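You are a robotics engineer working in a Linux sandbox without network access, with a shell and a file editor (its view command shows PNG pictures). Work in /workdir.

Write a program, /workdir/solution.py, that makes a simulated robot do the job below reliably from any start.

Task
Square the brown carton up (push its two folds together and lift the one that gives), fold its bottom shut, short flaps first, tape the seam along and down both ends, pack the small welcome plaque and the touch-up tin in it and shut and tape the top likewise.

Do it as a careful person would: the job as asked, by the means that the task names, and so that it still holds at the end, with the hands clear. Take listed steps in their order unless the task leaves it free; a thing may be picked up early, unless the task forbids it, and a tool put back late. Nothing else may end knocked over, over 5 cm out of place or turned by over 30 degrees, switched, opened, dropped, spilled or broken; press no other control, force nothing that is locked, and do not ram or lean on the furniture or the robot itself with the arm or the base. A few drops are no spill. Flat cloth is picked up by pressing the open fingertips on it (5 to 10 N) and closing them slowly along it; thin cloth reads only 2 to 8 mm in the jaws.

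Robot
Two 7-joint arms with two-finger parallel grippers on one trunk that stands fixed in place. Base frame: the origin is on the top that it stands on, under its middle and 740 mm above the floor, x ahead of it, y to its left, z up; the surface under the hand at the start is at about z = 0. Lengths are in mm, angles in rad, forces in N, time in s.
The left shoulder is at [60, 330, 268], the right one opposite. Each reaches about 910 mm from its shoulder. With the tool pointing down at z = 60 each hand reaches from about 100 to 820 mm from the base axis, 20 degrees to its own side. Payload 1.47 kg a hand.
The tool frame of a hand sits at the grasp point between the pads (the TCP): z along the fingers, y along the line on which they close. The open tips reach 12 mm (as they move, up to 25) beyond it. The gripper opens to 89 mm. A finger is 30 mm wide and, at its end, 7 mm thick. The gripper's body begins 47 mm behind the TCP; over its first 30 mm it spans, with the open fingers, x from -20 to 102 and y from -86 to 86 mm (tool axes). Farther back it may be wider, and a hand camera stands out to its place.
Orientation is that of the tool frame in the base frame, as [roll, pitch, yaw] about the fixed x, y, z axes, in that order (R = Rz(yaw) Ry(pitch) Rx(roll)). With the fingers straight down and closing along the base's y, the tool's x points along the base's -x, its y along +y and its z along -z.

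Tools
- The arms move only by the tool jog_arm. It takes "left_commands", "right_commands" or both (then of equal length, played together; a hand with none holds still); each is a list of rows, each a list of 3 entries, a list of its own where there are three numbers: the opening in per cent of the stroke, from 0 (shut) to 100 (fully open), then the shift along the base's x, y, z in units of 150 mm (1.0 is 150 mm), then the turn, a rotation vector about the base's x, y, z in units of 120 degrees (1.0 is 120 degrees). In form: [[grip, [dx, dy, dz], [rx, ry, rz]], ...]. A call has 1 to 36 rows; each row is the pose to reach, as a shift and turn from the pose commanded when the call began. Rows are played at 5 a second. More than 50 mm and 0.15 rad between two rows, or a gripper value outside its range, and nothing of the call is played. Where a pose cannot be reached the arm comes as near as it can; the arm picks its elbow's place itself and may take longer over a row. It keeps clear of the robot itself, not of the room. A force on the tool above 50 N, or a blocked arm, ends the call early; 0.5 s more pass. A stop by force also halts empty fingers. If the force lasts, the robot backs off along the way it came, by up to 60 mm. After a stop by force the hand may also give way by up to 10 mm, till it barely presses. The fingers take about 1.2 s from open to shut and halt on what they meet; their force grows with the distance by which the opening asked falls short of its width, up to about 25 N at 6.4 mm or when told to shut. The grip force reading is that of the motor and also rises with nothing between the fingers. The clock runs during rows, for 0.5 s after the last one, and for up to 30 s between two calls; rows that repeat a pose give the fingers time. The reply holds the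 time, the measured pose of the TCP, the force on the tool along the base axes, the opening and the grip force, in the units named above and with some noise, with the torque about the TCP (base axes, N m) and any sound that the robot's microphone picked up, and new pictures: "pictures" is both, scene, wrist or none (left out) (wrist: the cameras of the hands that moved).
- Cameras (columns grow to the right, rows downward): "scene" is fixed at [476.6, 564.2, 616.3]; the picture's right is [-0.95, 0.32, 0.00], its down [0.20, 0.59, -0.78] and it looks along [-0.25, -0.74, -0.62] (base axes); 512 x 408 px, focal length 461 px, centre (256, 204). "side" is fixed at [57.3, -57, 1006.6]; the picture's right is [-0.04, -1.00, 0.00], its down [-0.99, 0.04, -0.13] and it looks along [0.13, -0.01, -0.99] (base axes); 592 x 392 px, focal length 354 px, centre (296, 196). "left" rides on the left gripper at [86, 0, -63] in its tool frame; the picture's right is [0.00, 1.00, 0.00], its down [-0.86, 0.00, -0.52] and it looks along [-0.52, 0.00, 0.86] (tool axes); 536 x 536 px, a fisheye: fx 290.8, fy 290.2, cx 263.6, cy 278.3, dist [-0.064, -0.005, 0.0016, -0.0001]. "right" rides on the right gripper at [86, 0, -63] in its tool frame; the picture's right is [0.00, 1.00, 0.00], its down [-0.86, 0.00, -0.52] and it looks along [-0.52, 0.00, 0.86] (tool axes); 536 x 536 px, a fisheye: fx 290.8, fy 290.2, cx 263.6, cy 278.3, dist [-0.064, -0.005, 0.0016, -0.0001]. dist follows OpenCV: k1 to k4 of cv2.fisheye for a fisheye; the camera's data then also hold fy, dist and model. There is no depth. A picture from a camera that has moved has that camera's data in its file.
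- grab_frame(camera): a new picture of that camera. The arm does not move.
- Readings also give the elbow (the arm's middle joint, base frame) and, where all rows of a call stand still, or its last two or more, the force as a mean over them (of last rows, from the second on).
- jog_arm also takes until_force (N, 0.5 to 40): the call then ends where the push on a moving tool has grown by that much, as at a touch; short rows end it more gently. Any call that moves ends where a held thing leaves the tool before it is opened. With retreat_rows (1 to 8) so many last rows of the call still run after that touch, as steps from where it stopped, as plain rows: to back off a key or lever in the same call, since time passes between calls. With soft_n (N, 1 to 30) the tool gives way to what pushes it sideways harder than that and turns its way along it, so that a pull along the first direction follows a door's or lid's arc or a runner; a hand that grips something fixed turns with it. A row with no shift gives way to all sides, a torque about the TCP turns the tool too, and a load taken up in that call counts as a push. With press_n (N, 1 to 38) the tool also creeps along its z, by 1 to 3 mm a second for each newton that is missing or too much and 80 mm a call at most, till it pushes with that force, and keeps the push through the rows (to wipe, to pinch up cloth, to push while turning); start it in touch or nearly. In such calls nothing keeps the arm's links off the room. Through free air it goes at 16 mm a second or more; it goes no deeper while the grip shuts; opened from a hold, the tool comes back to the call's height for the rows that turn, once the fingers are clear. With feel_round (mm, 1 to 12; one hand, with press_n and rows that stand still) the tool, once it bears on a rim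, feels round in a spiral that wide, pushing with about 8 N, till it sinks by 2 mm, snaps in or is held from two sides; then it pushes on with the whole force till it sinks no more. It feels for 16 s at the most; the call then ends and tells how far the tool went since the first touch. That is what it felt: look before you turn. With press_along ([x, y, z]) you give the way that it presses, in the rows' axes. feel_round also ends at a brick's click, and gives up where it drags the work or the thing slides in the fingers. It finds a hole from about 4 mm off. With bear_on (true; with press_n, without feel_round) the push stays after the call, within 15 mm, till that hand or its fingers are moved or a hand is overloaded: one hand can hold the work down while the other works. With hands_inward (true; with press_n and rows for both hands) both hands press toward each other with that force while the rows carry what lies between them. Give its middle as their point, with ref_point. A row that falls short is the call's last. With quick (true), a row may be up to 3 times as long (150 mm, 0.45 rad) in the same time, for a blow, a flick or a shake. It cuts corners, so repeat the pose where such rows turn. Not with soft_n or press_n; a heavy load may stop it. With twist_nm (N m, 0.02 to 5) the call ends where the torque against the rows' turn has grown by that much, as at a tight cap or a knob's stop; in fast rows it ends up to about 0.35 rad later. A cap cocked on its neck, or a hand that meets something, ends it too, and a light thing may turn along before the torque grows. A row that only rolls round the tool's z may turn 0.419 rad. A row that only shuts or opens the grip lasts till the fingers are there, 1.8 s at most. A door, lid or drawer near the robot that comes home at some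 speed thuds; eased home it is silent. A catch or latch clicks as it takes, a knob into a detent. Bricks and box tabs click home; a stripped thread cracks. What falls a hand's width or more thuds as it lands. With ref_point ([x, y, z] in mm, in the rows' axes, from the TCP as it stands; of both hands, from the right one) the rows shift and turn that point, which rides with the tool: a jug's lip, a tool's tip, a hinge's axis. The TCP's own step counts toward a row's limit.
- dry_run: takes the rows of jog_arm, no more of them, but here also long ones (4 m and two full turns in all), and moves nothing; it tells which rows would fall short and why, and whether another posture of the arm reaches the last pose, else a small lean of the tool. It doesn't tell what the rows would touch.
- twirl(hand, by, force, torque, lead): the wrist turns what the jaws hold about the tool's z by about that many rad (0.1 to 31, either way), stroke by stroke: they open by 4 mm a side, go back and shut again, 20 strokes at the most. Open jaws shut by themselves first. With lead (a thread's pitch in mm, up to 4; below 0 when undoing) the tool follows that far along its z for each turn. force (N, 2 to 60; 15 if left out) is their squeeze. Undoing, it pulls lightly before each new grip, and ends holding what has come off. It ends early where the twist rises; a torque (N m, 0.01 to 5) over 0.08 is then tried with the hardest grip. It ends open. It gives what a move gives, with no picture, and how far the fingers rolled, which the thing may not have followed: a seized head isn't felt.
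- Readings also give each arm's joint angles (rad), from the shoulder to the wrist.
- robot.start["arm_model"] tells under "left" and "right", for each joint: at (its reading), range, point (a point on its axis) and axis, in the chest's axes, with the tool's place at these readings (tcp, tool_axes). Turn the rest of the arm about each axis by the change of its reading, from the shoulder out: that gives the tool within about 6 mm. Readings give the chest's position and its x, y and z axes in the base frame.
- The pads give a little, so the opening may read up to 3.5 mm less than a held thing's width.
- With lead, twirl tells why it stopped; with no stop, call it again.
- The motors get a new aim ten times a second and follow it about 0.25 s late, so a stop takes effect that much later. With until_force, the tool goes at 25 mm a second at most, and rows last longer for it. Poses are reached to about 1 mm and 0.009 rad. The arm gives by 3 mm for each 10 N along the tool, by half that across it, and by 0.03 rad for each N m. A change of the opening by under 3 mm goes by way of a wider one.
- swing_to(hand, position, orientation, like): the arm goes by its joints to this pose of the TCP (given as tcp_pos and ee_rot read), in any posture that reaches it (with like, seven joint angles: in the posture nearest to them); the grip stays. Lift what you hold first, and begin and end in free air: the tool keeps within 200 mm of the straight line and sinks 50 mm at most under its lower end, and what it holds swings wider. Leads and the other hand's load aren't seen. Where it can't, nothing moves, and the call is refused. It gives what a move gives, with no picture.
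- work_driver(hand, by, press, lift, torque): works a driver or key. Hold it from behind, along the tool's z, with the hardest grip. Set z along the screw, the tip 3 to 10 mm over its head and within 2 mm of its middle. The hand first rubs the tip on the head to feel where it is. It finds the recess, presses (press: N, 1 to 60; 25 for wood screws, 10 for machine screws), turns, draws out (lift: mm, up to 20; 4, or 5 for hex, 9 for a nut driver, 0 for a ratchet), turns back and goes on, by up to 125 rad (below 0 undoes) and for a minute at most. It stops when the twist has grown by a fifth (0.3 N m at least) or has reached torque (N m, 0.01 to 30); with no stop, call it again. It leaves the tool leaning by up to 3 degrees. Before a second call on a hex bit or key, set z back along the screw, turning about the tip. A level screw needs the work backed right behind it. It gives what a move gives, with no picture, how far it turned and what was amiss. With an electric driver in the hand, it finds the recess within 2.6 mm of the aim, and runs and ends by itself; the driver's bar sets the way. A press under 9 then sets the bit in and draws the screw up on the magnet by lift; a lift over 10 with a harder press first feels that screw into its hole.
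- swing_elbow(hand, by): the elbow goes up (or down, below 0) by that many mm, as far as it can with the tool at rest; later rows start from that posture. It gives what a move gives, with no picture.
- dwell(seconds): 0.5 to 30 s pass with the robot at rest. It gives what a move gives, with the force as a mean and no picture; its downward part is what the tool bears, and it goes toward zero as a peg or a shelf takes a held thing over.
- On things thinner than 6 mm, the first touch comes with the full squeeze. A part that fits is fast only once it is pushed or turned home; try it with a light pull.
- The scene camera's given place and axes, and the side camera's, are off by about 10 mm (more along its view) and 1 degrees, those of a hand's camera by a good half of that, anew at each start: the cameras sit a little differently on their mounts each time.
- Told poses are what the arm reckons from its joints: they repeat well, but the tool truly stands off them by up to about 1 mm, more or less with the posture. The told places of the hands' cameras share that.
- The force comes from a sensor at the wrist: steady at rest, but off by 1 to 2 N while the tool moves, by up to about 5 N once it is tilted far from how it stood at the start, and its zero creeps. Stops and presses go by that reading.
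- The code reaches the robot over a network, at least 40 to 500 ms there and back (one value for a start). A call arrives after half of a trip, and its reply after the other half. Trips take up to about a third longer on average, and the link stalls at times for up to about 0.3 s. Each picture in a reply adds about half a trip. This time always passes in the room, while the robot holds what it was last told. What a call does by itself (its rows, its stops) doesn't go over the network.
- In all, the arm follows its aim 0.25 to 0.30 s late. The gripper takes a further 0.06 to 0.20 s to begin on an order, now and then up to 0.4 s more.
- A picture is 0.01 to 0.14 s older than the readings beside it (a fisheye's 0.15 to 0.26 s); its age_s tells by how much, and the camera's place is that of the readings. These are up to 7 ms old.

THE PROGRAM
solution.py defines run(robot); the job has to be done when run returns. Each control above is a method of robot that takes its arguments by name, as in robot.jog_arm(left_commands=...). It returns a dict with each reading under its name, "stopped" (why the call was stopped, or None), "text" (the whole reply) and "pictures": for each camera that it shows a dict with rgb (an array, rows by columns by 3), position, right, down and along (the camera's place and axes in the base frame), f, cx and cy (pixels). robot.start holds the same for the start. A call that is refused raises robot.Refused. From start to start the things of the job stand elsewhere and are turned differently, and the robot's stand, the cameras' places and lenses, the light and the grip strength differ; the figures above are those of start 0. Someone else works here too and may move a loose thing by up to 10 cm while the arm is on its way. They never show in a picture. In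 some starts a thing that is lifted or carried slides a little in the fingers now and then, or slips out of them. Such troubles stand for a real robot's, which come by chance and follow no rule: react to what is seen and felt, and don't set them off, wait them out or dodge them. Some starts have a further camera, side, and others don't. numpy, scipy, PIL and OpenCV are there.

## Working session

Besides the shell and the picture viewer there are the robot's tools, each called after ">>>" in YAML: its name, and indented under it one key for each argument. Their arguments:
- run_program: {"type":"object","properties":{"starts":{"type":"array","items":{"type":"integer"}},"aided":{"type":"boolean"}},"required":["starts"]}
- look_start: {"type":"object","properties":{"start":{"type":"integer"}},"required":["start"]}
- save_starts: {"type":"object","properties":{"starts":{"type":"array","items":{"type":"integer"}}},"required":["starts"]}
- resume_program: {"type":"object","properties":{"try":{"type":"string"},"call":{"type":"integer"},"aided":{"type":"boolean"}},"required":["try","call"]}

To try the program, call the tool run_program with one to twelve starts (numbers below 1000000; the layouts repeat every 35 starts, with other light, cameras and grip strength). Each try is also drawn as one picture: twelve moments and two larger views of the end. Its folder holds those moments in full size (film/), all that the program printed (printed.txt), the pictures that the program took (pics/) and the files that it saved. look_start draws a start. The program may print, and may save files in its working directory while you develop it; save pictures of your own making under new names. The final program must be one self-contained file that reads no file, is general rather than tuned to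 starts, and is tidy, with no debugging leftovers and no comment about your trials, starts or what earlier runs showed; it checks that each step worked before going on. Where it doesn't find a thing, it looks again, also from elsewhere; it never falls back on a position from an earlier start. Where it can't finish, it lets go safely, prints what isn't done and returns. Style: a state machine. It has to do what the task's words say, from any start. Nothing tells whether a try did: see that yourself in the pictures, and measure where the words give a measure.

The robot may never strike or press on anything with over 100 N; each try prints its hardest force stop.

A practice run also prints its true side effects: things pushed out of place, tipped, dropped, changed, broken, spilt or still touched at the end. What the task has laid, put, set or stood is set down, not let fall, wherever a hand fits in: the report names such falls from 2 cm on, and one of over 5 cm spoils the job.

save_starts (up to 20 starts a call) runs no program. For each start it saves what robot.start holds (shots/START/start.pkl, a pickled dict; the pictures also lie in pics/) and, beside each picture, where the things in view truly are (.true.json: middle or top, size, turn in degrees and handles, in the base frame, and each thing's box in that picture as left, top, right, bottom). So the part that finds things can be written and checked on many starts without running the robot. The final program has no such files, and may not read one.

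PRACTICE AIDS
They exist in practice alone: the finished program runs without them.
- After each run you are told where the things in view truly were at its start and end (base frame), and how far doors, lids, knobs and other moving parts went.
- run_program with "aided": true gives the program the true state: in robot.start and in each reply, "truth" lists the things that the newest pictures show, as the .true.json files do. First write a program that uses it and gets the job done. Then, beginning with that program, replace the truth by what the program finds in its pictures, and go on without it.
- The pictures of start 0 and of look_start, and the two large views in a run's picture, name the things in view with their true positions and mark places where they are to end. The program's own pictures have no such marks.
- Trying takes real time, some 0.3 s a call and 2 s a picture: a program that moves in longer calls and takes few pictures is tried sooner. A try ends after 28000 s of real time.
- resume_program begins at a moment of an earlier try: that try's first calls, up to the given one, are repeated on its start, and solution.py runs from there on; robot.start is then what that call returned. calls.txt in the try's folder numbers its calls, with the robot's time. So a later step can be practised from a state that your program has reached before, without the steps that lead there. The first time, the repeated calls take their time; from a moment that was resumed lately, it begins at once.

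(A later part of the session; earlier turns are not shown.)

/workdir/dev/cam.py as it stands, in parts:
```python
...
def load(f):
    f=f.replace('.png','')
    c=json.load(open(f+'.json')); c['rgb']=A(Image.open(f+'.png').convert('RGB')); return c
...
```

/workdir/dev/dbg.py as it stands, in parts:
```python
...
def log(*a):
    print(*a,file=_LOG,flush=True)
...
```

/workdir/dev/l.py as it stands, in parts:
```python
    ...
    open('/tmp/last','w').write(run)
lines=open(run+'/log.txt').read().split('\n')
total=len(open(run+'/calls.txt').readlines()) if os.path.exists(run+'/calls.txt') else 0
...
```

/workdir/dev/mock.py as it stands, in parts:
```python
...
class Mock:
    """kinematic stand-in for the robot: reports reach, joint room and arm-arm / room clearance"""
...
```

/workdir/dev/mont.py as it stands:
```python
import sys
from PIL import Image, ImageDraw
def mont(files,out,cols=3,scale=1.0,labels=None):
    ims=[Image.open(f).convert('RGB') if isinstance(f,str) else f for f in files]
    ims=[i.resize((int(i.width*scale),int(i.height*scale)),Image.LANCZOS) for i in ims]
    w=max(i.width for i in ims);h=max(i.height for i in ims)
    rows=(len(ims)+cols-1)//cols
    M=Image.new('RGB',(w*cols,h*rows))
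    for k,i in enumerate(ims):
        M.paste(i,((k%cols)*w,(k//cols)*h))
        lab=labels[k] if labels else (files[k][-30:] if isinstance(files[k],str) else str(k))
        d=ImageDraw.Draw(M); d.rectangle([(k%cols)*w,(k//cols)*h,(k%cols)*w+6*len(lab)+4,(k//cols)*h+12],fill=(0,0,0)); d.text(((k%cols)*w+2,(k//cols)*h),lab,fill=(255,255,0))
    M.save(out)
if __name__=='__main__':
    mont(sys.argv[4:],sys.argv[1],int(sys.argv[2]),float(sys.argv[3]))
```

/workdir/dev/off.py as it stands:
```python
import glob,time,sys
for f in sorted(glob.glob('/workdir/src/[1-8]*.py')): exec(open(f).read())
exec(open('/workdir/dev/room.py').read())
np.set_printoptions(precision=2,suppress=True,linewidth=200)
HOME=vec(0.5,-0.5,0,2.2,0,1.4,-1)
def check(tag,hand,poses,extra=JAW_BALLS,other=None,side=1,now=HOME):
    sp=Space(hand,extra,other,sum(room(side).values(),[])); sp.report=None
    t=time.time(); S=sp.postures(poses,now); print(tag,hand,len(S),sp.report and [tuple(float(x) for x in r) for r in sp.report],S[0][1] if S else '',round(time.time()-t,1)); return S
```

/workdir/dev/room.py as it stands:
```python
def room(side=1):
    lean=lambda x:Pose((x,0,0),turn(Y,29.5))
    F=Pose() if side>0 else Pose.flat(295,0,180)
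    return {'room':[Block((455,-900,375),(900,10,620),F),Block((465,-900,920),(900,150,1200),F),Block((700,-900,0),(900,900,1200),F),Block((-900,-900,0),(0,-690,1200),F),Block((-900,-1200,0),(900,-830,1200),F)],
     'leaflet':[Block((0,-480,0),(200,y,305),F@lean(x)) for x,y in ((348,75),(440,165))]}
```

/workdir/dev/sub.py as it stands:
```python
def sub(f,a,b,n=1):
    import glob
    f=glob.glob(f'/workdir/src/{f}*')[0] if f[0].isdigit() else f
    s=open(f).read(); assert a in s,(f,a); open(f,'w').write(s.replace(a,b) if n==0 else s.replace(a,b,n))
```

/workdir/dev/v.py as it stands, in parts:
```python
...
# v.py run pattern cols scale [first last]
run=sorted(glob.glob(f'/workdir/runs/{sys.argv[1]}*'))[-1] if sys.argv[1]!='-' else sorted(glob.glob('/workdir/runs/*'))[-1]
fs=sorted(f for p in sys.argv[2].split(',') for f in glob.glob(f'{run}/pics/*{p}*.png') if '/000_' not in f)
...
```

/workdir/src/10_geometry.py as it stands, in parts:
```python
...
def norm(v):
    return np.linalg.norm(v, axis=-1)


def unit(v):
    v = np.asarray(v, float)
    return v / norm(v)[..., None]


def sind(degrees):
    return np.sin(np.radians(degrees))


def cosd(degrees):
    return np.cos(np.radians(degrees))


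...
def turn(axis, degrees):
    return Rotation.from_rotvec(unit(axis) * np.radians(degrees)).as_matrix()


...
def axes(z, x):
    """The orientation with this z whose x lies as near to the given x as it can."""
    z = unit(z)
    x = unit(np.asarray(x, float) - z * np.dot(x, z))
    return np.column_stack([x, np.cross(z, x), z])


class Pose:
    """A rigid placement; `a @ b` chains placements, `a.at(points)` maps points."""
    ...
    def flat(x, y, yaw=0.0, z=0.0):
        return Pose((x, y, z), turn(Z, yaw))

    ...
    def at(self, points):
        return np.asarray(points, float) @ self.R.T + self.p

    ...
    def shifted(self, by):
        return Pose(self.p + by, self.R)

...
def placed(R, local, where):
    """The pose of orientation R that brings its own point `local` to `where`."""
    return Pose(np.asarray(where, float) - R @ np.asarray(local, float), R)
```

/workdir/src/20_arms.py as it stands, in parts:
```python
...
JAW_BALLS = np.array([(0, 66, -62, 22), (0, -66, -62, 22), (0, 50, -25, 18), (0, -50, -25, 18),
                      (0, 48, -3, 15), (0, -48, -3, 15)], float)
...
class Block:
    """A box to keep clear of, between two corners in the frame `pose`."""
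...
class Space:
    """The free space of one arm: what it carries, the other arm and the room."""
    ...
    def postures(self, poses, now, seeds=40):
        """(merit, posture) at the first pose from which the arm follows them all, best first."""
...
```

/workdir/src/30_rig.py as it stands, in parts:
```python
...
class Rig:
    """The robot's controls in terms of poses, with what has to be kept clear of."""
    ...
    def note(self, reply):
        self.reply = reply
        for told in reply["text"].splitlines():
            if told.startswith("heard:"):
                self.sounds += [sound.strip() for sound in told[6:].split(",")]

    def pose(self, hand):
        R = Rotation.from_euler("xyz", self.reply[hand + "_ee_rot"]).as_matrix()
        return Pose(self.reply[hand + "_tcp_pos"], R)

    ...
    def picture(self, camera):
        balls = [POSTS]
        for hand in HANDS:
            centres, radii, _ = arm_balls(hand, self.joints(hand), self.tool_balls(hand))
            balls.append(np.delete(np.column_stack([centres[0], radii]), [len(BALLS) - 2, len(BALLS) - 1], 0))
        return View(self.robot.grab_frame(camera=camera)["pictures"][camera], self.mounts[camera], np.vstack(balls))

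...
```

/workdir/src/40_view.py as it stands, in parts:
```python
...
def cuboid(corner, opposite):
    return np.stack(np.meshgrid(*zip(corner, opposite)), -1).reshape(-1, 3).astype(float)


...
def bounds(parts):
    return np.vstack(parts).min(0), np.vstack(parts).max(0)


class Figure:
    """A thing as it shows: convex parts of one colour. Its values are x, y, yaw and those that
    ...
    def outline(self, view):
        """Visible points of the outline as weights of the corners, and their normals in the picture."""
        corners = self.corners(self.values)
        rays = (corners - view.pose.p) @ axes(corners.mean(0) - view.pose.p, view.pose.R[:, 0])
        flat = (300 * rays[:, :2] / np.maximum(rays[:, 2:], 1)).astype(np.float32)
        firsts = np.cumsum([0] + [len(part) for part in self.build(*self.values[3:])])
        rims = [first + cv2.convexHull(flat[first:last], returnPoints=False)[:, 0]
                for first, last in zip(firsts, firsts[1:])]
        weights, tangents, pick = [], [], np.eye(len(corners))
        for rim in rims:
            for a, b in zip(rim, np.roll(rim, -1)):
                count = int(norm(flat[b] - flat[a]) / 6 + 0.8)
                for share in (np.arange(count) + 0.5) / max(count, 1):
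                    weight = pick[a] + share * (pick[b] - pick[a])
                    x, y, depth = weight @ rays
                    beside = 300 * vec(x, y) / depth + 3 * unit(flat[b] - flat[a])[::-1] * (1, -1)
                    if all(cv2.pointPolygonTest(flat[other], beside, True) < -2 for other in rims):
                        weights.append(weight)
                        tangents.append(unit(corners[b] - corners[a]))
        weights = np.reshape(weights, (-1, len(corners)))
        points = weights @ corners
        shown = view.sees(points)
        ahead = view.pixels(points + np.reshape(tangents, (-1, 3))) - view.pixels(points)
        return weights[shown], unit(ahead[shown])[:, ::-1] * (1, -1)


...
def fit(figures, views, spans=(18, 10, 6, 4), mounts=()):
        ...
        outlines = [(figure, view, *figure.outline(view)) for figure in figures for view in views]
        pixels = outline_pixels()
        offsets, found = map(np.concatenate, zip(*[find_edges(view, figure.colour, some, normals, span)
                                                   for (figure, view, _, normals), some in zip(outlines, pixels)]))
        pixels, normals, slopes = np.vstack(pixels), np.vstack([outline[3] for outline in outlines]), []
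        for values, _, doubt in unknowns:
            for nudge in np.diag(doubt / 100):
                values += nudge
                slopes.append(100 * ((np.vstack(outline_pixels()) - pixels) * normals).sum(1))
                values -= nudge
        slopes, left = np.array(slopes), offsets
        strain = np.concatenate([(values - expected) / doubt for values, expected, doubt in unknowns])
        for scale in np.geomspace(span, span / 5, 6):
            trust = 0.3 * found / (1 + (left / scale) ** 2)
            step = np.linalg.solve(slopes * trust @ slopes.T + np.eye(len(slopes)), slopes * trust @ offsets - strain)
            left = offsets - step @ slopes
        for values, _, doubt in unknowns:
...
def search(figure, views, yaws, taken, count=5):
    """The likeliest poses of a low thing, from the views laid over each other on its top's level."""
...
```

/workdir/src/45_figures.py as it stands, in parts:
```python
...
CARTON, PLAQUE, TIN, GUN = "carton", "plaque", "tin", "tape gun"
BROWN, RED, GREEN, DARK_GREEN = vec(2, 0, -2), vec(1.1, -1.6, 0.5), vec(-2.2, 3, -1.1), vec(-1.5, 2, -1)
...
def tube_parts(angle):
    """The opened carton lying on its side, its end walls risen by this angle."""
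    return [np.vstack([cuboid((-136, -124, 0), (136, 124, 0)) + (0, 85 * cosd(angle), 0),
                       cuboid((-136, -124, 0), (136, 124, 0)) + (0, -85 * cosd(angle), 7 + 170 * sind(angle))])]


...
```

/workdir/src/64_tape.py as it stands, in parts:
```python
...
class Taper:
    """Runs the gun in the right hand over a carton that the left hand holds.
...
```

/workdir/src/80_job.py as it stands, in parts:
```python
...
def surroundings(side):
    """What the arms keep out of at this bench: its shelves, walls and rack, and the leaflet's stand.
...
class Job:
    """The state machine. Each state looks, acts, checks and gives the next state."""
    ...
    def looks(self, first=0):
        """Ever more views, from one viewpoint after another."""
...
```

>>> run_program:
  starts: [1,8,26,30]
  aided: true

```text
start 1: the program ran to its end; ended at 191 s after 90 calls; force stops 0; side effects: none; picture: runs/047_start1/film.png
truly, at the start (base frame, mm): brown carton middle [138.0, -58.0, 2.0], turned -94.0 degrees; small welcome plaque middle [292.0, 177.0, 10.0], turned -61.0 degrees; brown carton inside top [93.0, -55.0, 89.0], turned -94.0 degrees; touch-up tin middle [110.0, 174.0, 23.0], turned 164.0 degrees; carton leaflet middle [557.0, -153.0, 133.0], turned -93.0 degrees; brown carton front top flap middle [231.0, -64.0, 2.0], turned to 0.0 degrees (shut 90.0, open 0.0); brown carton left top flap middle [230.0, -28.0, 9.0], turned to 0.0 degrees (shut 90.0, open 0.0); brown carton back top flap middle [220.0, -233.0, 12.0], turned to 0.0 degrees (shut 90.0, open 0.0); brown carton left wall middle [140.0, -23.0, 9.0], turned to 2.0 degrees (shut 90.0, open 0.0); brown carton back wall middle [127.0, -227.0, 12.0], turned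 to 178.0 degrees (shut 90.0, open 0.0)
truly, at the end (base frame, mm): brown carton middle [216.0, 17.0, 2.0], turned -91.0 degrees; small welcome plaque middle [558.0, 255.0, 10.0], turned -180.0 degrees; brown carton inside top [172.0, 18.0, 89.0], turned -91.0 degrees; touch-up tin middle [410.0, 274.0, 23.0], turned -106.0 degrees; brown carton left wall middle [217.0, 52.0, 9.0], turned to 2.0 degrees (shut 90.0, open 0.0); brown carton left top flap middle [307.0, 51.0, 9.0], turned to -0.0 degrees (shut 90.0, open 0.0); brown carton left bottom flap middle [127.0, 54.0, 9.0], turned to 0.0 degrees (shut 90.0, open 0.0); brown carton front top flap middle [310.0, 16.0, 2.0], turned to 0.2 degrees (shut 90.0, open 0.0); brown carton front bottom flap middle [123.0, 19.0, 2.0], turned to 0.0 degrees (shut 90.0, open 0.0); brown carton back wall middle [214.0, -153.0, 12.0], turned to 178.0 degrees (shut 90.0, open 0.0); brown carton back top flap middle [307.0, -154.0, 12.0], turned to 0.0 degrees (shut 90.0, open 0.0); brown carton back bottom flap middle [120.0, -151.0, 12.0], turned to 0.0 degrees (shut 90.0, open 0.0); carton leaflet middle [557.0, -153.0, 133.0], turned -93.0 degrees
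truly, parts that move: brown carton front top flap turns from 90 (shut) to 0 (open) degrees: 0 at the start, 0 to 0.2 on the way, 0.2 at the end; brown carton left top flap turns from 90 (shut) to 0 (open) degrees: 0 at the start, 0 to 0 on the way, -0 at the end; brown carton back top flap turns from 90 (shut) to 0 (open) degrees: 0 at the start, 0 to 0 on the way, 0 at the end; brown carton left wall turns from 90 (shut) to 0 (open) degrees: 2 at the start, 2 to 2 on the way, 2 at the end; brown carton back wall turns from 90 (shut) to 0 (open) degrees: 178 at the start, 178 to 178 on the way, 178 at the end; brown carton left bottom flap turns from 90 (shut) to 0 (open) degrees: 0 at the start, 0 to 0 on the way, 0 at the end; brown carton front bottom flap turns from 90 (shut) to 0 (open) degrees: 0 at the start, 0 to 0 on the way, 0 at the end; brown carton back bottom flap turns from 90 (shut) to 0 (open) degrees: 0 at the start, 0 to 0 on the way, 0 at the end
square_carton (bottom): the right arm finds no way to [ 202. -251.  109.]
square_carton (bottom): the right arm finds no way to [ 202. -251.  109.]
square_carton (bottom): the right arm finds no way to [ 202. -251.  109.]
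square_carton (bottom): the right arm finds no way to [ 202. -251.  109.]
Not done: square the carton up, fold the bottom shut, tape the bottom, pack the plaque, pack the tin, fold the top shut, tape the top

start 8: the program ran to its end; ended at 317 s after 152 calls; force stops 0; side effects: none; picture: runs/047_start8/film.png
truly, at the start (base frame, mm): brown carton middle [191.0, -122.0, 2.0], turned -85.0 degrees; small welcome plaque middle [333.0, 85.0, 10.0], turned 171.0 degrees; brown carton inside top [147.0, -126.0, 89.0], turned -85.0 degrees; touch-up tin middle [143.0, 122.0, 23.0], turned 54.0 degrees; carton leaflet middle [526.0, -237.0, 133.0], turned -81.0 degrees; brown carton back top flap middle [299.0, -284.0, 12.0], turned to 0.0 degrees (shut 90.0, open 0.0); brown carton back wall middle [206.0, -292.0, 12.0], turned to 178.0 degrees (shut 90.0, open 0.0); brown carton front top flap middle [285.0, -114.0, 2.0], turned to 0.0 degrees (shut 90.0, open 0.0); brown carton left top flap middle [278.0, -80.0, 9.0], turned to 0.0 degrees (shut 90.0, open 0.0); brown carton left wall middle [188.0, -87.0, 9.0], turned to 2.0 degrees (shut 90.0, open 0.0); brown carton back bottom flap middle [112.0, -300.0, 12.0], turned to 0.0 degrees (shut 90.0, open 0.0); brown carton front bottom flap middle [98.0, -130.0, 2.0], turned to 0.0 degrees (shut 90.0, open 0.0); red tape gun middle [120.0, -511.0, 29.0], turned 3.0 degrees; brown carton left bottom flap middle [98.0, -95.0, 9.0], turned to 0.0 degrees (shut 90.0, open 0.0)
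truly, at the end (base frame, mm): small welcome plaque middle [557.0, 261.0, 10.0], turned 177.0 degrees; brown carton inside top [176.0, 17.0, 89.0], turned -88.0 degrees; touch-up tin middle [409.0, 272.0, 23.0], turned 42.0 degrees; brown carton left wall middle [218.0, 110.0, 84.0], turned to 69.3 degrees (shut 90.0, open 0.0); brown carton left top flap middle [308.0, 112.0, 84.0], turned to 0.0 degrees (shut 90.0, open 0.0); brown carton left bottom flap middle [128.0, 108.0, 84.0], turned to 0.0 degrees (shut 90.0, open 0.0); brown carton back wall middle [222.0, -42.0, 165.0], turned to 110.7 degrees (shut 90.0, open 0.0); brown carton back top flap middle [316.0, -39.0, 165.0], turned to 0.0 degrees (shut 90.0, open 0.0); brown carton back bottom flap middle [128.0, -44.0, 165.0], turned to 0.0 degrees (shut 90.0, open 0.0); brown carton front top flap middle [314.0, 21.0, 2.0], turned to 0.2 degrees (shut 90.0, open 0.0); brown carton front bottom flap middle [127.0, 16.0, 2.0], turned to 0.0 degrees (shut 90.0, open 0.0); brown carton right wall middle [225.0, -134.0, 83.0], turned to 69.3 degrees (shut 90.0, open 0.0); brown carton right top flap middle [314.0, -131.0, 82.0], turned to 0.1 degrees (shut 90.0, open 0.0); brown carton right bottom flap middle [135.0, -136.0, 82.0], turned to -0.0 degrees (shut 90.0, open 0.0); carton leaflet middle [526.0, -237.0, 133.0], turned -81.0 degrees
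truly, parts that move: brown carton back top flap turns from 90 (shut) to 0 (open) degrees: 0 at the start, 0 to 0 on the way, 0 at the end; brown carton back wall turns from 90 (shut) to 0 (open) degrees: 178 at the start, 70.6 to 178 on the way, 110.7 at the end; brown carton front top flap turns from 90 (shut) to 0 (open) degrees: 0 at the start, 0 to 0.2 on the way, 0.2 at the end; brown carton left top flap turns from 90 (shut) to 0 (open) degrees: 0 at the start, 0 to 0 on the way, 0 at the end; brown carton left wall turns from 90 (shut) to 0 (open) degrees: 2 at the start, 2 to 109.4 on the way, 69.3 at the end; brown carton back bottom flap turns from 90 (shut) to 0 (open) degrees: 0 at the start, 0 to 0 on the way, 0 at the end; brown carton front bottom flap turns from 90 (shut) to 0 (open) degrees: 0 at the start, 0 to 0 on the way, 0 at the end; brown carton left bottom flap turns from 90 (shut) to 0 (open) degrees: 0 at the start, 0 to 0 on the way, 0 at the end
square_carton (bottom): the carton has been moved
square_carton (bottom): the carton has been moved
stand_bottom_up (bottom): the right arm finds no way to [ 230. -188.   93.]
stand_bottom_up (bottom): the right arm finds no way to [ 230. -188.   93.]
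stand_bottom_up (bottom): the right arm finds no way to [ 229. -190.   93.]
stand_bottom_up (bottom): the right arm finds no way to [ 230. -188.   93.]
Not done: square the carton up, fold the bottom shut, tape the bottom, pack the plaque, pack the tin, fold the top shut, tape the top

start 26: the program ran to its end; ended at 197 s after 91 calls; force stops 0; side effects: none; picture: runs/047_start26/film.png
truly, at the start (base frame, mm): brown carton middle [162.0, -36.0, 2.0], turned -107.0 degrees; small welcome plaque middle [323.0, 339.0, 10.0], turned 109.0 degrees; brown carton inside top [119.0, -23.0, 89.0], turned -107.0 degrees; touch-up tin middle [169.0, 210.0, 23.0], turned 101.0 degrees; carton leaflet middle [552.0, -96.0, 133.0], turned -73.0 degrees; brown carton left top flap middle [258.0, -29.0, 9.0], turned to 0.0 degrees (shut 90.0, open 0.0); brown carton front top flap middle [251.0, -63.0, 2.0], turned to 0.0 degrees (shut 90.0, open 0.0); brown carton left wall middle [172.0, -2.0, 9.0], turned to 2.0 degrees (shut 90.0, open 0.0); brown carton back top flap middle [201.0, -226.0, 12.0], turned to 0.0 degrees (shut 90.0, open 0.0); brown carton left bottom flap middle [86.0, 24.0, 9.0], turned to 0.0 degrees (shut 90.0, open 0.0); brown carton front bottom flap middle [72.0, -8.0, 2.0], turned to 0.0 degrees (shut 90.0, open 0.0); brown carton back wall middle [112.0, -198.0, 12.0], turned to 178.0 degrees (shut 90.0, open 0.0)
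truly, at the end (base frame, mm): brown carton middle [216.0, 18.0, 2.0], turned -91.0 degrees; small welcome plaque middle [561.0, 255.0, 10.0], turned 0.0 degrees; brown carton inside top [172.0, 19.0, 89.0], turned -91.0 degrees; touch-up tin middle [410.0, 274.0, 23.0], turned -168.0 degrees; brown carton left wall middle [217.0, 54.0, 9.0], turned to 2.0 degrees (shut 90.0, open 0.0); brown carton left top flap middle [307.0, 51.0, 9.0], turned to -0.0 degrees (shut 90.0, open 0.0); brown carton left bottom flap middle [127.0, 56.0, 9.0], turned to 0.0 degrees (shut 90.0, open 0.0); brown carton front top flap middle [310.0, 16.0, 2.0], turned to 0.2 degrees (shut 90.0, open 0.0); brown carton front bottom flap middle [123.0, 21.0, 2.0], turned to 0.0 degrees (shut 90.0, open 0.0); brown carton back top flap middle [306.0, -154.0, 12.0], turned to 0.0 degrees (shut 90.0, open 0.0); brown carton back wall middle [212.0, -151.0, 12.0], turned to 178.0 degrees (shut 90.0, open 0.0); brown carton back bottom flap middle [119.0, -149.0, 12.0], turned to 0.0 degrees (shut 90.0, open 0.0); carton leaflet middle [552.0, -96.0, 133.0], turned -73.0 degrees
truly, parts that move: brown carton left top flap turns from 90 (shut) to 0 (open) degrees: 0 at the start, 0 to 0 on the way, -0 at the end; brown carton front top flap turns from 90 (shut) to 0 (open) degrees: 0 at the start, 0 to 0.2 on the way, 0.2 at the end; brown carton left wall turns from 90 (shut) to 0 (open) degrees: 2 at the start, 2 to 2 on the way, 2 at the end; brown carton back top flap turns from 90 (shut) to 0 (open) degrees: 0 at the start, 0 to 0 on the way, 0 at the end; brown carton left bottom flap turns from 90 (shut) to 0 (open) degrees: 0 at the start, 0 to 0 on the way, 0 at the end; brown carton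 front bottom flap turns from 90 (shut) to 0 (open) degrees: 0 at the start, 0 to 0 on the way, 0 at the end; brown carton back wall turns from 90 (shut) to 0 (open) degrees: 178 at the start, 178 to 178 on the way, 178 at the end; brown carton back bottom flap turns from 90 (shut) to 0 (open) degrees: 0 at the start, 0 to 0 on the way, 0 at the end
square_carton (bottom): the right arm finds no way to [ 200. -252.  109.]
square_carton (bottom): the right arm finds no way to [ 200. -252.  109.]
square_carton (bottom): the right arm finds no way to [ 200. -252.  109.]
square_carton (bottom): the right arm finds no way to [ 200. -252.  109.]
Not done: square the carton up, fold the bottom shut, tape the bottom, pack the plaque, pack the tin, fold the top shut, tape the top

start 30: the program ran to its end; ended at 237 s after 120 calls; force stops 0; side effects: none; picture: runs/047_start30/film.png
truly, at the start (base frame, mm): brown carton middle [210.0, -229.0, 2.0], turned -88.0 degrees; small welcome plaque middle [252.0, 171.0, 10.0], turned -17.0 degrees; brown carton inside top [165.0, -230.0, 89.0], turned -88.0 degrees; touch-up tin middle [85.0, 82.0, 23.0], turned 21.0 degrees; carton leaflet middle [535.0, -193.0, 133.0], turned -90.0 degrees; brown carton left top flap middle [299.0, -191.0, 9.0], turned to 0.0 degrees (shut 90.0, open 0.0); brown carton back top flap middle [308.0, -396.0, 12.0], turned to 0.0 degrees (shut 90.0, open 0.0); brown carton front top flap middle [304.0, -226.0, 2.0], turned to 0.0 degrees (shut 90.0, open 0.0); red tape gun middle [188.0, -590.0, 29.0], turned 2.0 degrees; brown carton back wall middle [215.0, -399.0, 12.0], turned to 178.0 degrees (shut 90.0, open 0.0); brown carton left wall middle [209.0,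 -194.0, 9.0], turned to 2.0 degrees (shut 90.0, open 0.0); brown carton back bottom flap middle [121.0, -401.0, 12.0], turned to 0.0 degrees (shut 90.0, open 0.0); brown carton left bottom flap middle [119.0, -196.0, 9.0], turned to 0.0 degrees (shut 90.0, open 0.0)
truly, at the end (base frame, mm): brown carton middle [219.0, 17.0, 2.0], turned -90.0 degrees; small welcome plaque middle [562.0, 255.0, 10.0], turned 180.0 degrees; brown carton inside top [174.0, 17.0, 89.0], turned -90.0 degrees; touch-up tin middle [409.0, 275.0, 23.0], turned 66.0 degrees; brown carton back wall middle [219.0, -153.0, 12.0], turned to 178.0 degrees (shut 90.0, open 0.0); brown carton left wall middle [219.0, 52.0, 9.0], turned to 2.0 degrees (shut 90.0, open 0.0); brown carton back bottom flap middle [126.0, -153.0, 12.0], turned to 0.0 degrees (shut 90.0, open 0.0); brown carton left top flap middle [309.0, 52.0, 9.0], turned to -0.1 degrees (shut 90.0, open 0.0); brown carton back top flap middle [313.0, -153.0, 12.0], turned to 0.0 degrees (shut 90.0, open 0.0); brown carton left bottom flap middle [129.0, 52.0, 9.0], turned to 0.0 degrees (shut 90.0, open 0.0); brown carton front top flap middle [313.0, 17.0, 2.0], turned to 0.3 degrees (shut 90.0, open 0.0); brown carton front bottom flap middle [125.0, 17.0, 2.0], turned to 0.0 degrees (shut 90.0, open 0.0); carton leaflet middle [535.0, -193.0, 133.0], turned -90.0 degrees; red tape gun middle [188.0, -590.0, 29.0], turned 2.0 degrees
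truly, parts that move: brown carton left top flap turns from 90 (shut) to 0 (open) degrees: 0 at the start, -0.1 to 0 on the way, -0.1 at the end; brown carton back top flap turns from 90 (shut) to 0 (open) degrees: 0 at the start, 0 to 0 on the way, 0 at the end; brown carton front top flap turns from 90 (shut) to 0 (open) degrees: 0 at the start, 0 to 0.3 on the way, 0.3 at the end; brown carton back wall turns from 90 (shut) to 0 (open) degrees: 178 at the start, 178 to 178 on the way, 178 at the end; brown carton left wall turns from 90 (shut) to 0 (open) degrees: 2 at the start, 2 to 2 on the way, 2 at the end; brown carton back bottom flap turns from 90 (shut) to 0 (open) degrees: 0 at the start, 0 to 0 on the way, 0 at the end; brown carton left bottom flap turns from 90 (shut) to 0 (open) degrees: 0 at the start, 0 to 0 on the way, 0 at the end; brown carton front bottom flap turns from 90 (shut) to 0 (open) degrees: 0 at the start, 0 to 0 on the way, 0 at the end
square_carton (bottom): the carton has been moved
square_carton (bottom): the carton has been moved
square_carton (bottom): the carton has been moved
square_carton (bottom): the carton has been moved
Not done: square the carton up, fold the bottom shut, tape the bottom, pack the plaque, pack the tin, fold the top shut, tape the top
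```

```bash
cd /workdir && cat > dev/s.py <<'E'
import sys,glob,re,os,time
# s.py [run] [pattern]: state-level summary
a=sys.argv[1:]; pre=a[0] if a and a[0]!='-' else sorted(glob.glob('/workdir/runs/*'))[-1].split('/')[-1][:3]
pat=a[1] if len(a)>1 else 'TROUBLE|Trace|Error|share'
print(time.strftime('%H:%M'))
for run in sorted(glob.glob(f'/workdir/runs/{pre}*')):
    print('==',run.split('/')[-1]); n=0; st=''
    for l in open(run+'/log.txt'):
        l=re.sub(r' *##.*','',l.rstrip()); m=re.match(r'(\d+) ',l)
        if m: n=m[1]
        if l.startswith('STATE'): st=l[6:]
        elif re.search(pat,l): print(' ',n,st,re.sub(r'np.float64|\. ?(?=[ \]])','',re.sub(' +',' ',l))[:230])
E
python3 dev/s.py - 'TROUBLE|Trace|Error|share|SEE' | head -120
```

```text
18:06
== 047_start1
  16 survey SEE carton [138 -57 -4] match 0.96/527 6 err [0.5 0.9] -0.1
  16 survey SEE tape gun [ 65 -596 20] match 0.96/94 6 err [2.2 2] 0.1
  16 survey SEE plaque [291 177 119] match 0.93/300 6 err [-1.1 0.4] -0.1
  16 survey SEE tin [110 174 -0] match 0.96/76 6 err [0.2 0.2] 0.0
  16 survey SEE carton [138 -57 -4] match 0.97/526 6 err [0.4 0.8] -0.0
  16 survey SEE tape gun [ 65 -596 20] match 0.96/94 6 err [2 1.8] -0.0
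  16 survey SEE plaque [291 178 119] match 0.93/300 6 err [-1.2 0.6] -0.2
  16 survey SEE tin [110 174 -0] match 0.96/76 6 err [-0.3 0.2] 0.0
  20 clear_bench SEE plaque [291 180 119] match 0.74/119 1 err [-1.2 2.8] -0.4
  37 clear_bench SEE tin [110 174 -0] match 0.88/24 1 err [-0 -0.1] 0.0
  54 centre_carton SEE carton [138 -57 -4] match 0.99/165 2 err [0.3 0.5] -0.1
  75 centre_carton SEE carton [217 18 -1] match 1.00/270 2 err [0.2 1.1] 0.0
  79 square_carton TROUBLE the right arm finds no way to [ 202 -251 109]
  82 square_carton TROUBLE the right arm finds no way to [ 202 -251 109]
  85 square_carton TROUBLE the right arm finds no way to [ 202 -251 109]
  88 square_carton TROUBLE the right arm finds no way to [ 202 -251 109]
== 047_start26
  17 survey SEE carton [162 -37 -17] match 0.97/561 6 err [ 0.7 -0.8] -0.0
  17 survey SEE tape gun [ 59 -523 -12] match 0.95/111 6 err [ 1.3 -1] -0.3
  17 survey SEE plaque [325 337 109] match 0.96/192 6 err [ 1.5 -1.7] 0.3
  17 survey SEE tin [170 210 -0] match 1.00/75 6 err [ 0.7 -0.3] 0.0
  17 survey SEE carton [162 -36 -17] match 0.97/562 6 err [ 0.8 -0.7] -0.1
  17 survey SEE tape gun [ 59 -523 -12] match 0.96/110 6 err [ 0.8 -1.1] -0.2
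  17 survey SEE plaque [324 337 109] match 0.96/192 6 err [ 1.5 -1.8] 0.3
  17 survey SEE tin [170 210 -0] match 1.00/75 6 err [ 0.8 -0.4] 0.0
  21 clear_bench SEE plaque [323 338 109] match 0.84/125 1 err [ 0.1 -0.7] 0.3
  38 clear_bench SEE tin [170 209 -0] match 0.79/24 1 err [ 0.5 -1.2] 0.0
  55 centre_carton SEE carton [162 -37 -17] match 0.99/181 2 err [ 0.6 -1.1] -0.2
  76 centre_carton SEE carton [217 17 -1] match 0.94/269 2 err [ 0.8 -1.7] -0.1
  80 square_carton TROUBLE the right arm finds no way to [ 200 -252 109]
  83 square_carton TROUBLE the right arm finds no way to [ 200 -252 109]
  86 square_carton TROUBLE the right arm finds no way to [ 200 -252 109]
  89 square_carton TROUBLE the right arm finds no way to [ 200 -252 109]
== 047_start30
  17 survey SEE carton [ 210 -229 1] match 0.93/518 6 err [ 0.1 -0.4] -0.2
  17 survey SEE tape gun [ 94 -612 2] match 0.96/120 6
  17 survey SEE plaque [253 171 163] match 0.93/307 6 err [ 1.3 -0.2] -0.3
  17 survey SEE tin [85 82 0] match 1.00/92 6 err [0.3 0.4] 0.0
  17 survey SEE carton [ 210 -229 1] match 0.93/519 6 err [ 0.2 -0.6] -0.2
  17 survey SEE tape gun [ 95 -612 2] match 0.96/120 6
  17 survey SEE plaque [253 171 163] match 0.95/307 6 err [ 1 -0.1] -0.3
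  17 survey SEE tin [85 82 0] match 1.00/92 6 err [-0.3 0.2] 0.0
  21 clear_bench SEE plaque [254 171 163] match 0.75/115 1 err [ 1.6 -0.1] 0.0
  40 clear_bench SEE tin [85 82 0] match 0.92/24 1 err [ 0.1 -0] 0.0
  56 centre_carton SEE carton [ 210 -230 1] match 0.97/144 2 err [ 0.3 -0.8] -0.3
  72 centre_carton SEE carton [219 15 0] match 0.90/266 2 err [ 0.2 -1.6] -0.0
  81 square_carton TROUBLE the carton has been moved
  93 square_carton TROUBLE the carton has been moved
  104 square_carton TROUBLE the carton has been moved
  116 square_carton TROUBLE the carton has been moved
== 047_start8
  17 survey SEE carton [ 191 -121 5] match 1.00/613 6 err [0.2 1.4] -0.3
  17 survey SEE tape gun [ 27 -530 2] match 0.96/85 6 err [-1.3 1.9] -0.5
  17 survey SEE plaque [332 85 171] match 0.93/311 6 err [-0.7 0.4] -0.4
  17 survey SEE tin [144 124 0] match 0.94/107 6 err [0.9 1.7] 0.0
  17 survey SEE carton [ 191 -121 5] match 1.00/613 6 err [0.2 1.5] -0.3
  17 survey SEE tape gun [ 27 -530 2] match 0.96/84 6 err [-1.4 1.8] -0.5
  17 survey SEE plaque [333 85 171] match 0.94/311 6 err [-0.4 0.3] -0.4
  17 survey SEE tin [144 124 0] match 0.94/107 6 err [0.9 1.7] 0.0
  21 clear_bench SEE plaque [334 84 171] match 0.86/103 1 err [ 1.1 -0.8] -0.4
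  39 clear_bench SEE tin [143 125 0] match 0.88/24 1 err [-0.1 2.8] 0.0
  55 centre_carton SEE carton [ 191 -121 5] match 1.00/177 2 err [-0.2 1.7] -0.3
  70 centre_carton SEE carton [219 15 1] match 0.95/264 2 err [0 0.8] -0.3
  79 square_carton TROUBLE the carton has been moved
  90 square_carton TROUBLE the carton has been moved
  121 stand_bottom_up SEE box [221 -13 2 70] match 0.72/294 2 err [-0.4 -1.1] -0.0
  125 stand_bottom_up TROUBLE the right arm finds no way to [ 230 -188 93]
  131 stand_bottom_up SEE box [220 -13 2 70] match 0.66/293 2 err [-1.6 -1.4] 0.3
  133 stand_bottom_up TROUBLE the right arm finds no way to [ 230 -188 93]
  139 stand_bottom_up SEE box [220 -13 2 70] match 0.64/293 2 err [-1.7 -1.5] 0.3
  139 stand_bottom_up SEE box [219 -15 2 69] match 0.70/293 2 err [-2.1 -3.3] 0.1
  142 stand_bottom_up TROUBLE the right arm finds no way to [ 229 -190 93]
  148 stand_bottom_up SEE box [220 -13 2 70] match 0.65/293 2 err [-1.7 -1.5] 0.4
  148 stand_bottom_up SEE box [220 -13 2 70] match 0.66/293 2 err [-1.8 -1.5] 0.4
  150 stand_bottom_up TROUBLE the right arm finds no way to [ 230 -188 93]
```

```bash
cd /workdir && python3 dev/l.py 047_start8 96 126 | cut -c1-170; python3 dev/l.py 047_start1 76 80| cut -c1-250; cat > dev/w.py <<'E'
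import sys,glob; sys.path.insert(0,'/workdir/dev')
from mont import *; import pickle,cv2,numpy as np
# w.py cols scale run:n,n,n ...   (overlay if there is one, else the raw view)
ims=[];lab=[]
for a in sys.argv[3:]:
    r,ns=a.split(':'); run=sorted(glob.glob(f'/workdir/runs/{r}') or glob.glob(f'/workdir/runs/*start{r}'))[-1]
    for n in ns.split(','):
        f=glob.glob(f'{run}/see_{int(n.rstrip("r")):03d}*')
        if f and n[-1]!='r':
            im=Image.open(f[0]); new=[im.crop((x,0,x+536,536)) for x in range(0,im.width,536)]
        else: new=[Image.fromarray((255*(cv2.imdecode(pickle.load(open(f'{run}/view_{int(n.rstrip("r")):03d}.pkl','rb'))[1]['rgb'],1)/255)**.75).astype(np.uint8))]
        ims+=new; lab+=[f'{r}:{n}']*len(new)
mont(ims,'/tmp/a.png',int(sys.argv[1]),float(sys.argv[2]),lab)
E
python3 dev/w.py 4 .8 8:78,79,139
```

```text
18:07 047_start8 calls 152
96 swing 203.8 R[306,-563,303] F[0.4,1.5,-3.3] w89 W=2 K[220,-71,7] y1
98 dwell 206.9 L[221,165,105] R[211,-254,108] F[0.1,-0.6,1.8] w89 
99 pic left 
100 pic right 
101 209.5 L[221,166,34] R[211,-254,40] F[-0.3,-1.1,1.7] w89 
102 211.2 L[222,166,25] F[-0.6,0.3,7.5] R[212,-255,30] F[-1.7,-2.7,6.2] w89 
103 212.2 L[221,166,26] R[212,-254,40] F[0.2,-0.5,1.8] w89 
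104 214.1 L[222,152,26] R[211,-238,39] F[0.0,-0.9,1.6] w89 W=2 K[220,-70,7] y1
105 216.9 L[220,158,26] F[0.3,13.4,3.1] R[214,-226,56] F[0.0,-14.2,2.2] w89 W=8 K[221,-60,15] y1
106 219.1 L[220,155,26] F[0.0,7.6,1.1] R[212,-218,104] F[0.1,-7.0,2.3] w89 W=22 K[220,-58,39] r-1 y1
107 225.6 L[219,162,29] R[209,-29,200] F[-0.9,-1.2,4.4] w89 W=108 K[219,34,96] r4 y1
108 227.2 L[219,166,30] R[210,-20,196] F[-0.2,-2.4,4.4] w89 W=109 K[219,36,88] r1 y1
109 228.2 L[219,176,32] R[209,-21,196] F[0.7,-0.9,3.9] w89 W=108 K[219,37,85] y1
110 230.0 L[217,331,89] R[209,-21,195] F[-0.1,-1.0,3.9] w89 
111 235.8 L[217,331,89] R[209,-85,206] F[-0.3,-0.8,1.7] w89 W=82 K[221,6,88] y2
112 237.1 L[217,331,89] R[209,-115,266] w89 W=71 K[221,-10,84] y2
STATE stand_bottom_up
113 swing 238.6 L[216,331,159] W=69 K[221,-12,84] y2
119 dwell 249.8 L[260,150,400] R[260,-150,400] F[-0.4,-0.3,1.8] w89 
120 pic left 
121 pic right 
SEE box [221. -13. 2. 70.] match 0.72/294 2 err [-0.4 -1.1] -0.0
122 252.5 L[260,150,400] w44 R[260,-150,400] F[-0.4,-0.3,1.9] w45 W=69 K[221,-12,83] y2
TROUBLE the right arm finds no way to [ 230. -188. 93.]
126 260.1 L[224,187,113] w44 
18:07 047_start1 calls 90
76 150.3 L[260,150,400] R[260,-150,400] w89 W=2 K[215,-68,7] y-1
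TROUBLE the right arm finds no way to [ 202. -251. 109.]
80 157.8 L[228,170,146] 
```

View /tmp/a.png

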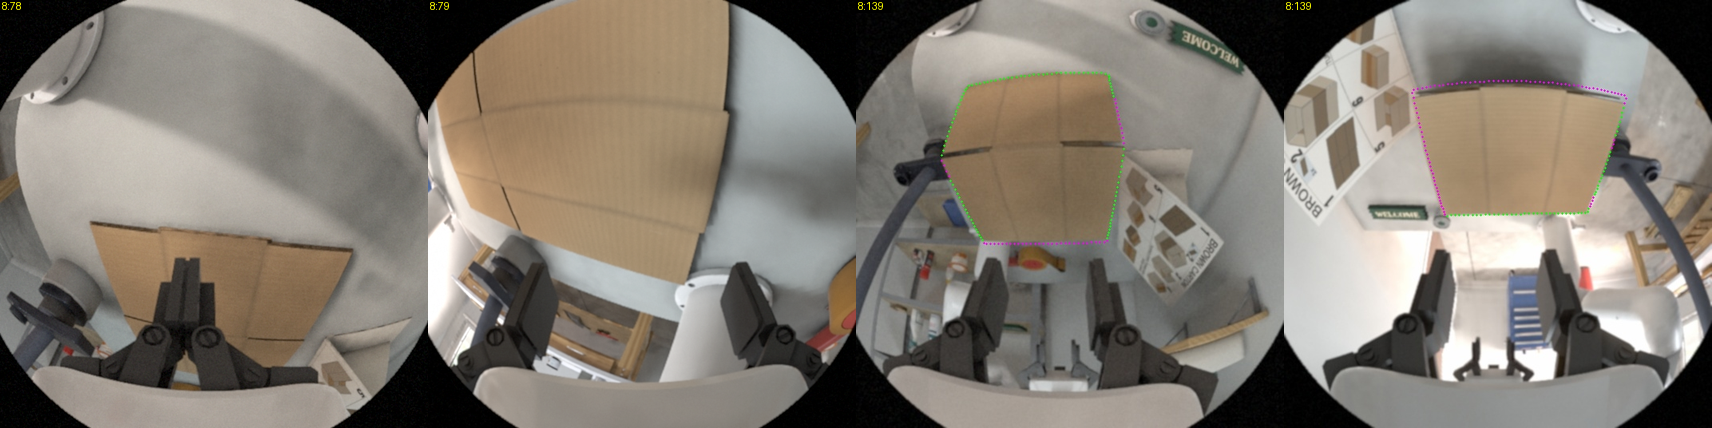

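```bash
cd /workdir && python3 - <<'E'
exec(open('dev/sub.py').read())
sub('40','''        """Visible points of the outline as weights of the corners, and their normals in the picture."""''','''        """Visible points of the outline as weights of the corners, and their normals in the picture,
        a pixel long or, close by, as long as a mm and a half."""''')
sub('40','''        return weights[shown], unit(ahead[shown])[:, ::-1] * (1, -1)''','''        normals = unit(ahead)[:, ::-1] * (1, -1) * np.maximum(1, 450 / norm(points - view.pose.p))[:, None]
        return weights[shown], normals[shown]''')
sub('40','''* normals).sum(1))''','''* normals).sum(1) / norm(normals) ** 2)''')
sub('45','''    return [np.vstack([cuboid((-136, -124, 0), (136, 124, 0)) + (0, 85 * cosd(angle), 0),
                       cuboid((-136, -124, 0), (136, 124, 0)) + (0, -85 * cosd(angle), 7 + 170 * sind(angle))])]''','''    wall = cuboid((-135, -121, 0), (135, 121, 0))
    return [np.vstack([wall + (0, 85 * cosd(angle), 2), wall + (0, -85 * cosd(angle), 6 + 170 * sind(angle))])]''')
E
cat > dev/mj.py <<'E'
exec(open('/workdir/dev/mock.py').read())
import pickle
def seen(*a): pass
def need(c,m): pass
def holds(*a): return True
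def tape_share(*a): return 1
def log(*a):
    global STATE
    if a[0]=='STATE': STATE=a[1]
Taper.settle=lambda s:setattr(s,'felt',np.zeros(3))
Rig.bear=lambda *a,**k:True
Rig.picture=lambda s,c:None
TR=pickle.load(open('/workdir/dev/truth.pkl','rb'))
def layout(s):
    T=TR[s]; o={}
    c=T.get('brown carton'); i=T.get('brown carton inside')
    o[CARTON]=Pose.flat(*c['centre'][:2],c['yaw']+90) if c else Pose.flat(*i['top'][:2],i['yaw']+90)@Pose((45,0,0))
    turned=cosd(o[CARTON].yaw)<0
    for n,k,d in ((PLAQUE,'small welcome plaque',(280,180,60)),(TIN,'touch-up tin',(110,170,0)),(GUN,'red tape gun',(240,560,180) if turned else (60,-570,0))):
        t=T.get(k); o[n]=Pose.flat(*(t['handles'][0] if 'handles' in t else t['centre'])[:2],t['yaw']) if t else Pose.flat(*d)
    return o
class MJ(Job):
    def __init__(s,n,noise=0):
        st=pickle.load(open(f'/workdir/shots/{n%35}/start.pkl','rb')); s.rng=np.random.default_rng(n); s.noise=noise
        m=Mock(st['left_joint angles'],st['right_joint angles']); Job.__init__(s,m); m.rig=s.rig; s.true=layout(n%35); s.ATTEMPTS=1; s.rig.random=s.rng
    def jit(s): return Pose.flat(*s.rng.uniform(-1,1,3)*(1,1,.3)*s.noise)
    def spot(s,name,views):
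        P=(s.lying.get(name) or s.true[name])@(s.jit() if name==CARTON else Pose()); s.note(name,P); return Figure(BROWN,flat_parts,P)
    def still_there(s,*a): return True
    def locate_carton(s,figure_at):
        for views in s.looks(): break
        f=figure_at(s.box@s.jit())
        if len(f.values)==4: f.values[1]-=25*s.side; f.values[3]=90-18*s.side
        s.box=f.pose.shifted(s.box.p[2]*Z); s.rig.blocks[CARTON]=[Block(*bounds(f.build(*f.values[3:])),f.pose)]; return f.values[3:],views
def search(*a): return []
def fit(*a,**k): pass
if os.path.exists('/workdir/dev/mj2.py') if (os:=__import__('os')) else 0: exec(open('/workdir/dev/mj2.py').read())
if __name__=='__main__':
    LOUD='-v' in sys.argv
    if '-w' not in sys.argv:
        _print=print
        def print(*a,**k):
            if a[0]!='  ' and not str(a[0]).startswith(('Not done','The carton is')): _print(*a,**k)
    for n in [int(a) for a in sys.argv[2:] if a[0]!='-']:
        t=time.time(); j=MJ(n,float(sys.argv[1])); j.run(); print('start',n,'ended in',STATE,j.end,'calls',j.rig.robot.n,'cpu %.0f'%(time.time()-t),flush=True)
E
export OMP_NUM_THREADS=1 OPENBLAS_NUM_THREADS=1; python3 dev/mj.py 4 1 -v -w 2>&1 | cut -c1-170 | tail -50
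```

```text
   no posture left [(np.float64(0.33), -14, np.float64(0.13)), (np.float64(0.31), -14, np.float64(0.13))]
      0 [110. 174. 144.] (0.41, -11.0) alone (0.41, -11.0)
      1 [110. 174.  44.] (0.32, -14.0) alone (0.32, -14.0)
   no posture left [(np.float64(0.0), -39, np.float64(0.17)), (np.float64(-1.0), -39, np.float64(0.18))]
      0 [106. 181. 148.] (0.17, -39.0) alone (0.17, -39.0)
      1 [106. 181.  48.] (0.05, -39.0) alone (0.05, -39.0)
   54 square_up:71/jog:71 right [ 209. -249.   41.] room 0.06 clear 31 arms 297 
   55 square_up:72/jog:71 right [ 209. -249.   29.] room 0.06 clear 34 arms 293 
   56 square_up:76/jog:71 right [ 209. -249.   37.] room 0.06 clear 35 arms 288 
   57 square_up:78/jog:71 right [ 209. -232.   37.] room 0.06 clear 25 arms 274 
   58 square_up:80/jog:71 right [ 209. -216.   53.] room 0.06 clear 18 arms 240 
   59 square_up:80/jog:71 right [ 209. -212.  101.] room 0.07 clear 13 arms 217 
   60 square_up:82/jog:71 right [209. -25. 196.] room 0.11 clear 13 arms 20 
   217 carry:20/jog:71 left [251. 147. 205.] room 0.14 clear 34 arms 273 
   217 carry:20/jog:71 right [ 251. -147.  205.] room 0.14 clear 35 arms 274 
   229 grasp_thing:31/jog:71 left [560. 255.  81.] room 1.07 clear 8 arms 366 
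   230 grasp_thing:31/jog:71 left [560. 255.  26.] room 1.06 clear 8 arms 366 
   301 slide_carton:43/jog:71 right [ 200. -176.   79.] room 0.11 clear 48 arms 243 
   302 slide_carton:46/jog:71 right [ 199. -203.   79.] room 0.10 clear 27 arms 245 
   303 slide_carton:47/jog:71 right [ 198. -213.  149.] room 0.14 clear 18 arms 297 
The carton is packed and taped.
start 1 ended in inspect_tape top calls 361 cpu 20
```

```bash
cd /workdir && export OMP_NUM_THREADS=1 OPENBLAS_NUM_THREADS=1; cat > /tmp/t.py <<'E'
exec(open('/workdir/dev/off.py').read())
import pickle
TR=pickle.load(open('/workdir/dev/truth.pkl','rb'))
xs=[]
for s in range(35):
    t=TR[s].get('carton leaflet')
    if t and t['centre'][0]>0:
        P=Pose.flat(*t['centre'][:2],t['yaw']).at([(x,y,0) for x in np.linspace(-210,210,22) for y in(-96.5,96.5)]); P=P[(P[:,1]>-290)&(P[:,1]<150)]; xs.append(round(P[:,0].min()))
print(sorted(xs))
for cam in (1,-1):
 for a,b in ((20,12),(12,12),(20,22),(12,22),(20,4),(28,12)):
  o=[]
  for x,y in ((218,15),(235,15),(235,30)):
    C=Pose.flat(x,y)
    def lifter(y,z): return C@placed(turn(X,a)@turn(Y,b)@axes(-Z,cam*X),(13*cam,44.4*cam,12),(0,y,z))
    sp=Space(RIGHT,JAW_BALLS,None,surroundings(1)); S=sp.postures([lifter(-306,80),lifter(-306,12),lifter(-240,125),lifter(-92,172),lifter(8,117)],HOME,80)
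    o.append(tuple(float(v) for v in sp.report[0][:2]))
  print(cam,a,b,o,S[0][1] if S else '')
E
python3 /tmp/t.py
```

```text
[342, 349, 359, 363, 363, 366, 367, 371, 377, 390, 391, 391, 391, 391, 391, 391, 394, 395, 398, 398, 410, 414, 417, 420, 425, 435, 438, 439, 448, 451, 454, 458, 466]
1 20 12 [(0.0, 30.0), (0.06, 43.0), (0.41, 30.0)] [-1.35  1.14  1.9   2.7   2.37 -1.04 -1.94]
1 12 12 [(0.01, 43.0), (0.42, 34.0), (0.43, 38.0)] [-1.22  0.98  1.88  2.67  2.39 -1.01 -1.86]
1 20 22 [(0.18, 40.0), (0.46, 25.0), (0.45, 25.0)] [-1.21  1.2   1.75  2.56  2.42 -1.15 -2.03]
1 12 22 [(0.44, 34.0), (0.46, 24.0), (0.47, 24.0)] [-1.09  1.11  1.73  2.54  2.41 -1.17 -1.9 ]
1 20 4 [(0.19, -18.0), (0.25, -9.0), (0.27, -1.0)] 
1 28 12 [(0.18, 36.0), (0.09, 44.0), (0.05, 44.0)] [ 0.07 -0.77 -0.15  3.04  0.41  1.14 -0.3 ]
-1 20 12 [(0.28, -4.0), (0.39, 11.0), (0.33, 18.0)] [ 0.47 -0.05 -0.52  2.64 -2.72 -0.83 -0.41]
-1 12 12 [(0.33, 5.0), (0.4, 19.0), (0.4, 28.0)] [-1.34 -0.37  1.31  2.66 -2.47 -0.96 -0.62]
-1 20 22 [(0.32, 13.0), (0.23, 29.0), (0.22, 34.0)] [ 1.06 -0.98 -1.1   2.89 -0.42  1.2  -2.63]
-1 12 22 [(0.21, 21.0), (0.25, 34.0), (0.25, 43.0)] [ 1.25 -1.06 -1.16  2.86 -0.59  1.27 -2.36]
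-1 20 4 [(0.23, -14.0), (0.19, 1.0), (0.26, 9.0)] [ 0.54 -0.23 -0.57  2.73 -2.79 -0.71 -0.31]
-1 28 12 [(0.38, -11.0), (0.42, 6.0), (0.44, 11.0)] [ 0.44  0.   -0.67  2.66 -2.61 -0.9  -0.71]
```

```bash
cd /workdir && export OMP_NUM_THREADS=1 OPENBLAS_NUM_THREADS=1; cat > /tmp/t.py <<'E'
exec(open('/workdir/dev/off.py').read())
import pickle
TR=pickle.load(open('/workdir/dev/truth.pkl','rb'))
xs=[]
for s in range(35):
    t=TR[s].get('carton leaflet')
    if t and t['centre'][0]>0:
        P=Pose.flat(*t['centre'][:2],t['yaw']).at([(x,y,0) for x in np.linspace(-210,210,43) for y in(-96.5,96.5)]); P=P[(P[:,1]>-270)&(P[:,1]<150)]; k=P[:,0].argmin(); xs.append((round(P[k,0]),round(P[k,1]),s,t['centre'][:2],t['yaw']))
print(*sorted(xs)[:7],sep='\n')
for a,b in ((20,12),(20,18),(20,24),(17,18),(17,24),(14,18),(14,24)):
  o=[]
  for x,y in ((210,20),(210,30),(218,20),(218,30)):
    C=Pose.flat(x,y)
    def lifter(y,z): return C@placed(turn(X,a)@turn(Y,b)@axes(-Z,X),(13,44.4,12),(0,y,z))
    sp=Space(RIGHT,JAW_BALLS,None,surroundings(1)); S=sp.postures([lifter(-306,80),lifter(-306,12),lifter(-240,125),lifter(-92,172),lifter(8,117)],HOME,80)
    o.append(tuple(float(v) for v in sp.report[0][:2]))
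  print(a,b,o)
for dx in (15,30):
  o=[]
  for x,y in ((210,20),(210,30),(218,20),(218,30)):
    C=Pose.flat(x,y)
    def lifter(y,z): return C@placed(turn(X,20)@turn(Y,15)@axes(-Z,X),(13,44.4,12),(dx,y,z))
    sp=Space(RIGHT,JAW_BALLS,None,surroundings(1)); S=sp.postures([lifter(-306,80),lifter(-306,12),lifter(-240,125),lifter(-92,172),lifter(8,117)],HOME,80)
    o.append(tuple(float(v) for v in sp.report[0][:2]))
  print('dx',dx,o)
E
python3 /tmp/t.py
```

```text
(345, -264, 33, [493.0, -98.0], -106.0)
(349, 51, 28, [481.0, -139.0], -80.0)
(361, -266, 15, [467.0, -226.0], -101.0)
(363, 20, 2, [481.0, -179.0], -84.0)
(366, -52, 3, [484.0, -251.0], -84.0)
(367, -67, 25, [502.0, -255.0], -79.0)
(369, -263, 24, [507.0, -150.0], -108.0)
20 12 [(0.32, 9.0), (0.32, 11.0), (0.0, 33.0), (0.35, 16.0)]
20 18 [(0.08, 46.0), (0.08, 46.0), (0.11, 47.0), (0.11, 47.0)]
20 24 [(0.18, 44.0), (0.19, 44.0), (0.21, 37.0), (0.21, 37.0)]
17 18 [(0.08, 46.0), (0.08, 47.0), (0.11, 47.0), (0.44, 33.0)]
17 24 [(0.17, 43.0), (0.18, 43.0), (0.21, 36.0), (0.22, 36.0)]
14 18 [(0.08, 45.0), (0.09, 45.0), (0.11, 46.0), (0.45, 35.0)]
14 24 [(0.17, 43.0), (0.18, 43.0), (0.44, 30.0), (0.46, 30.0)]
dx 15 [(0.09, 46.0), (0.09, 45.0), (0.45, 34.0), (0.45, 37.0)]
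dx 30 [(0.47, 33.0), (0.48, 33.0), (0.48, 26.0), (0.49, 26.0)]
```

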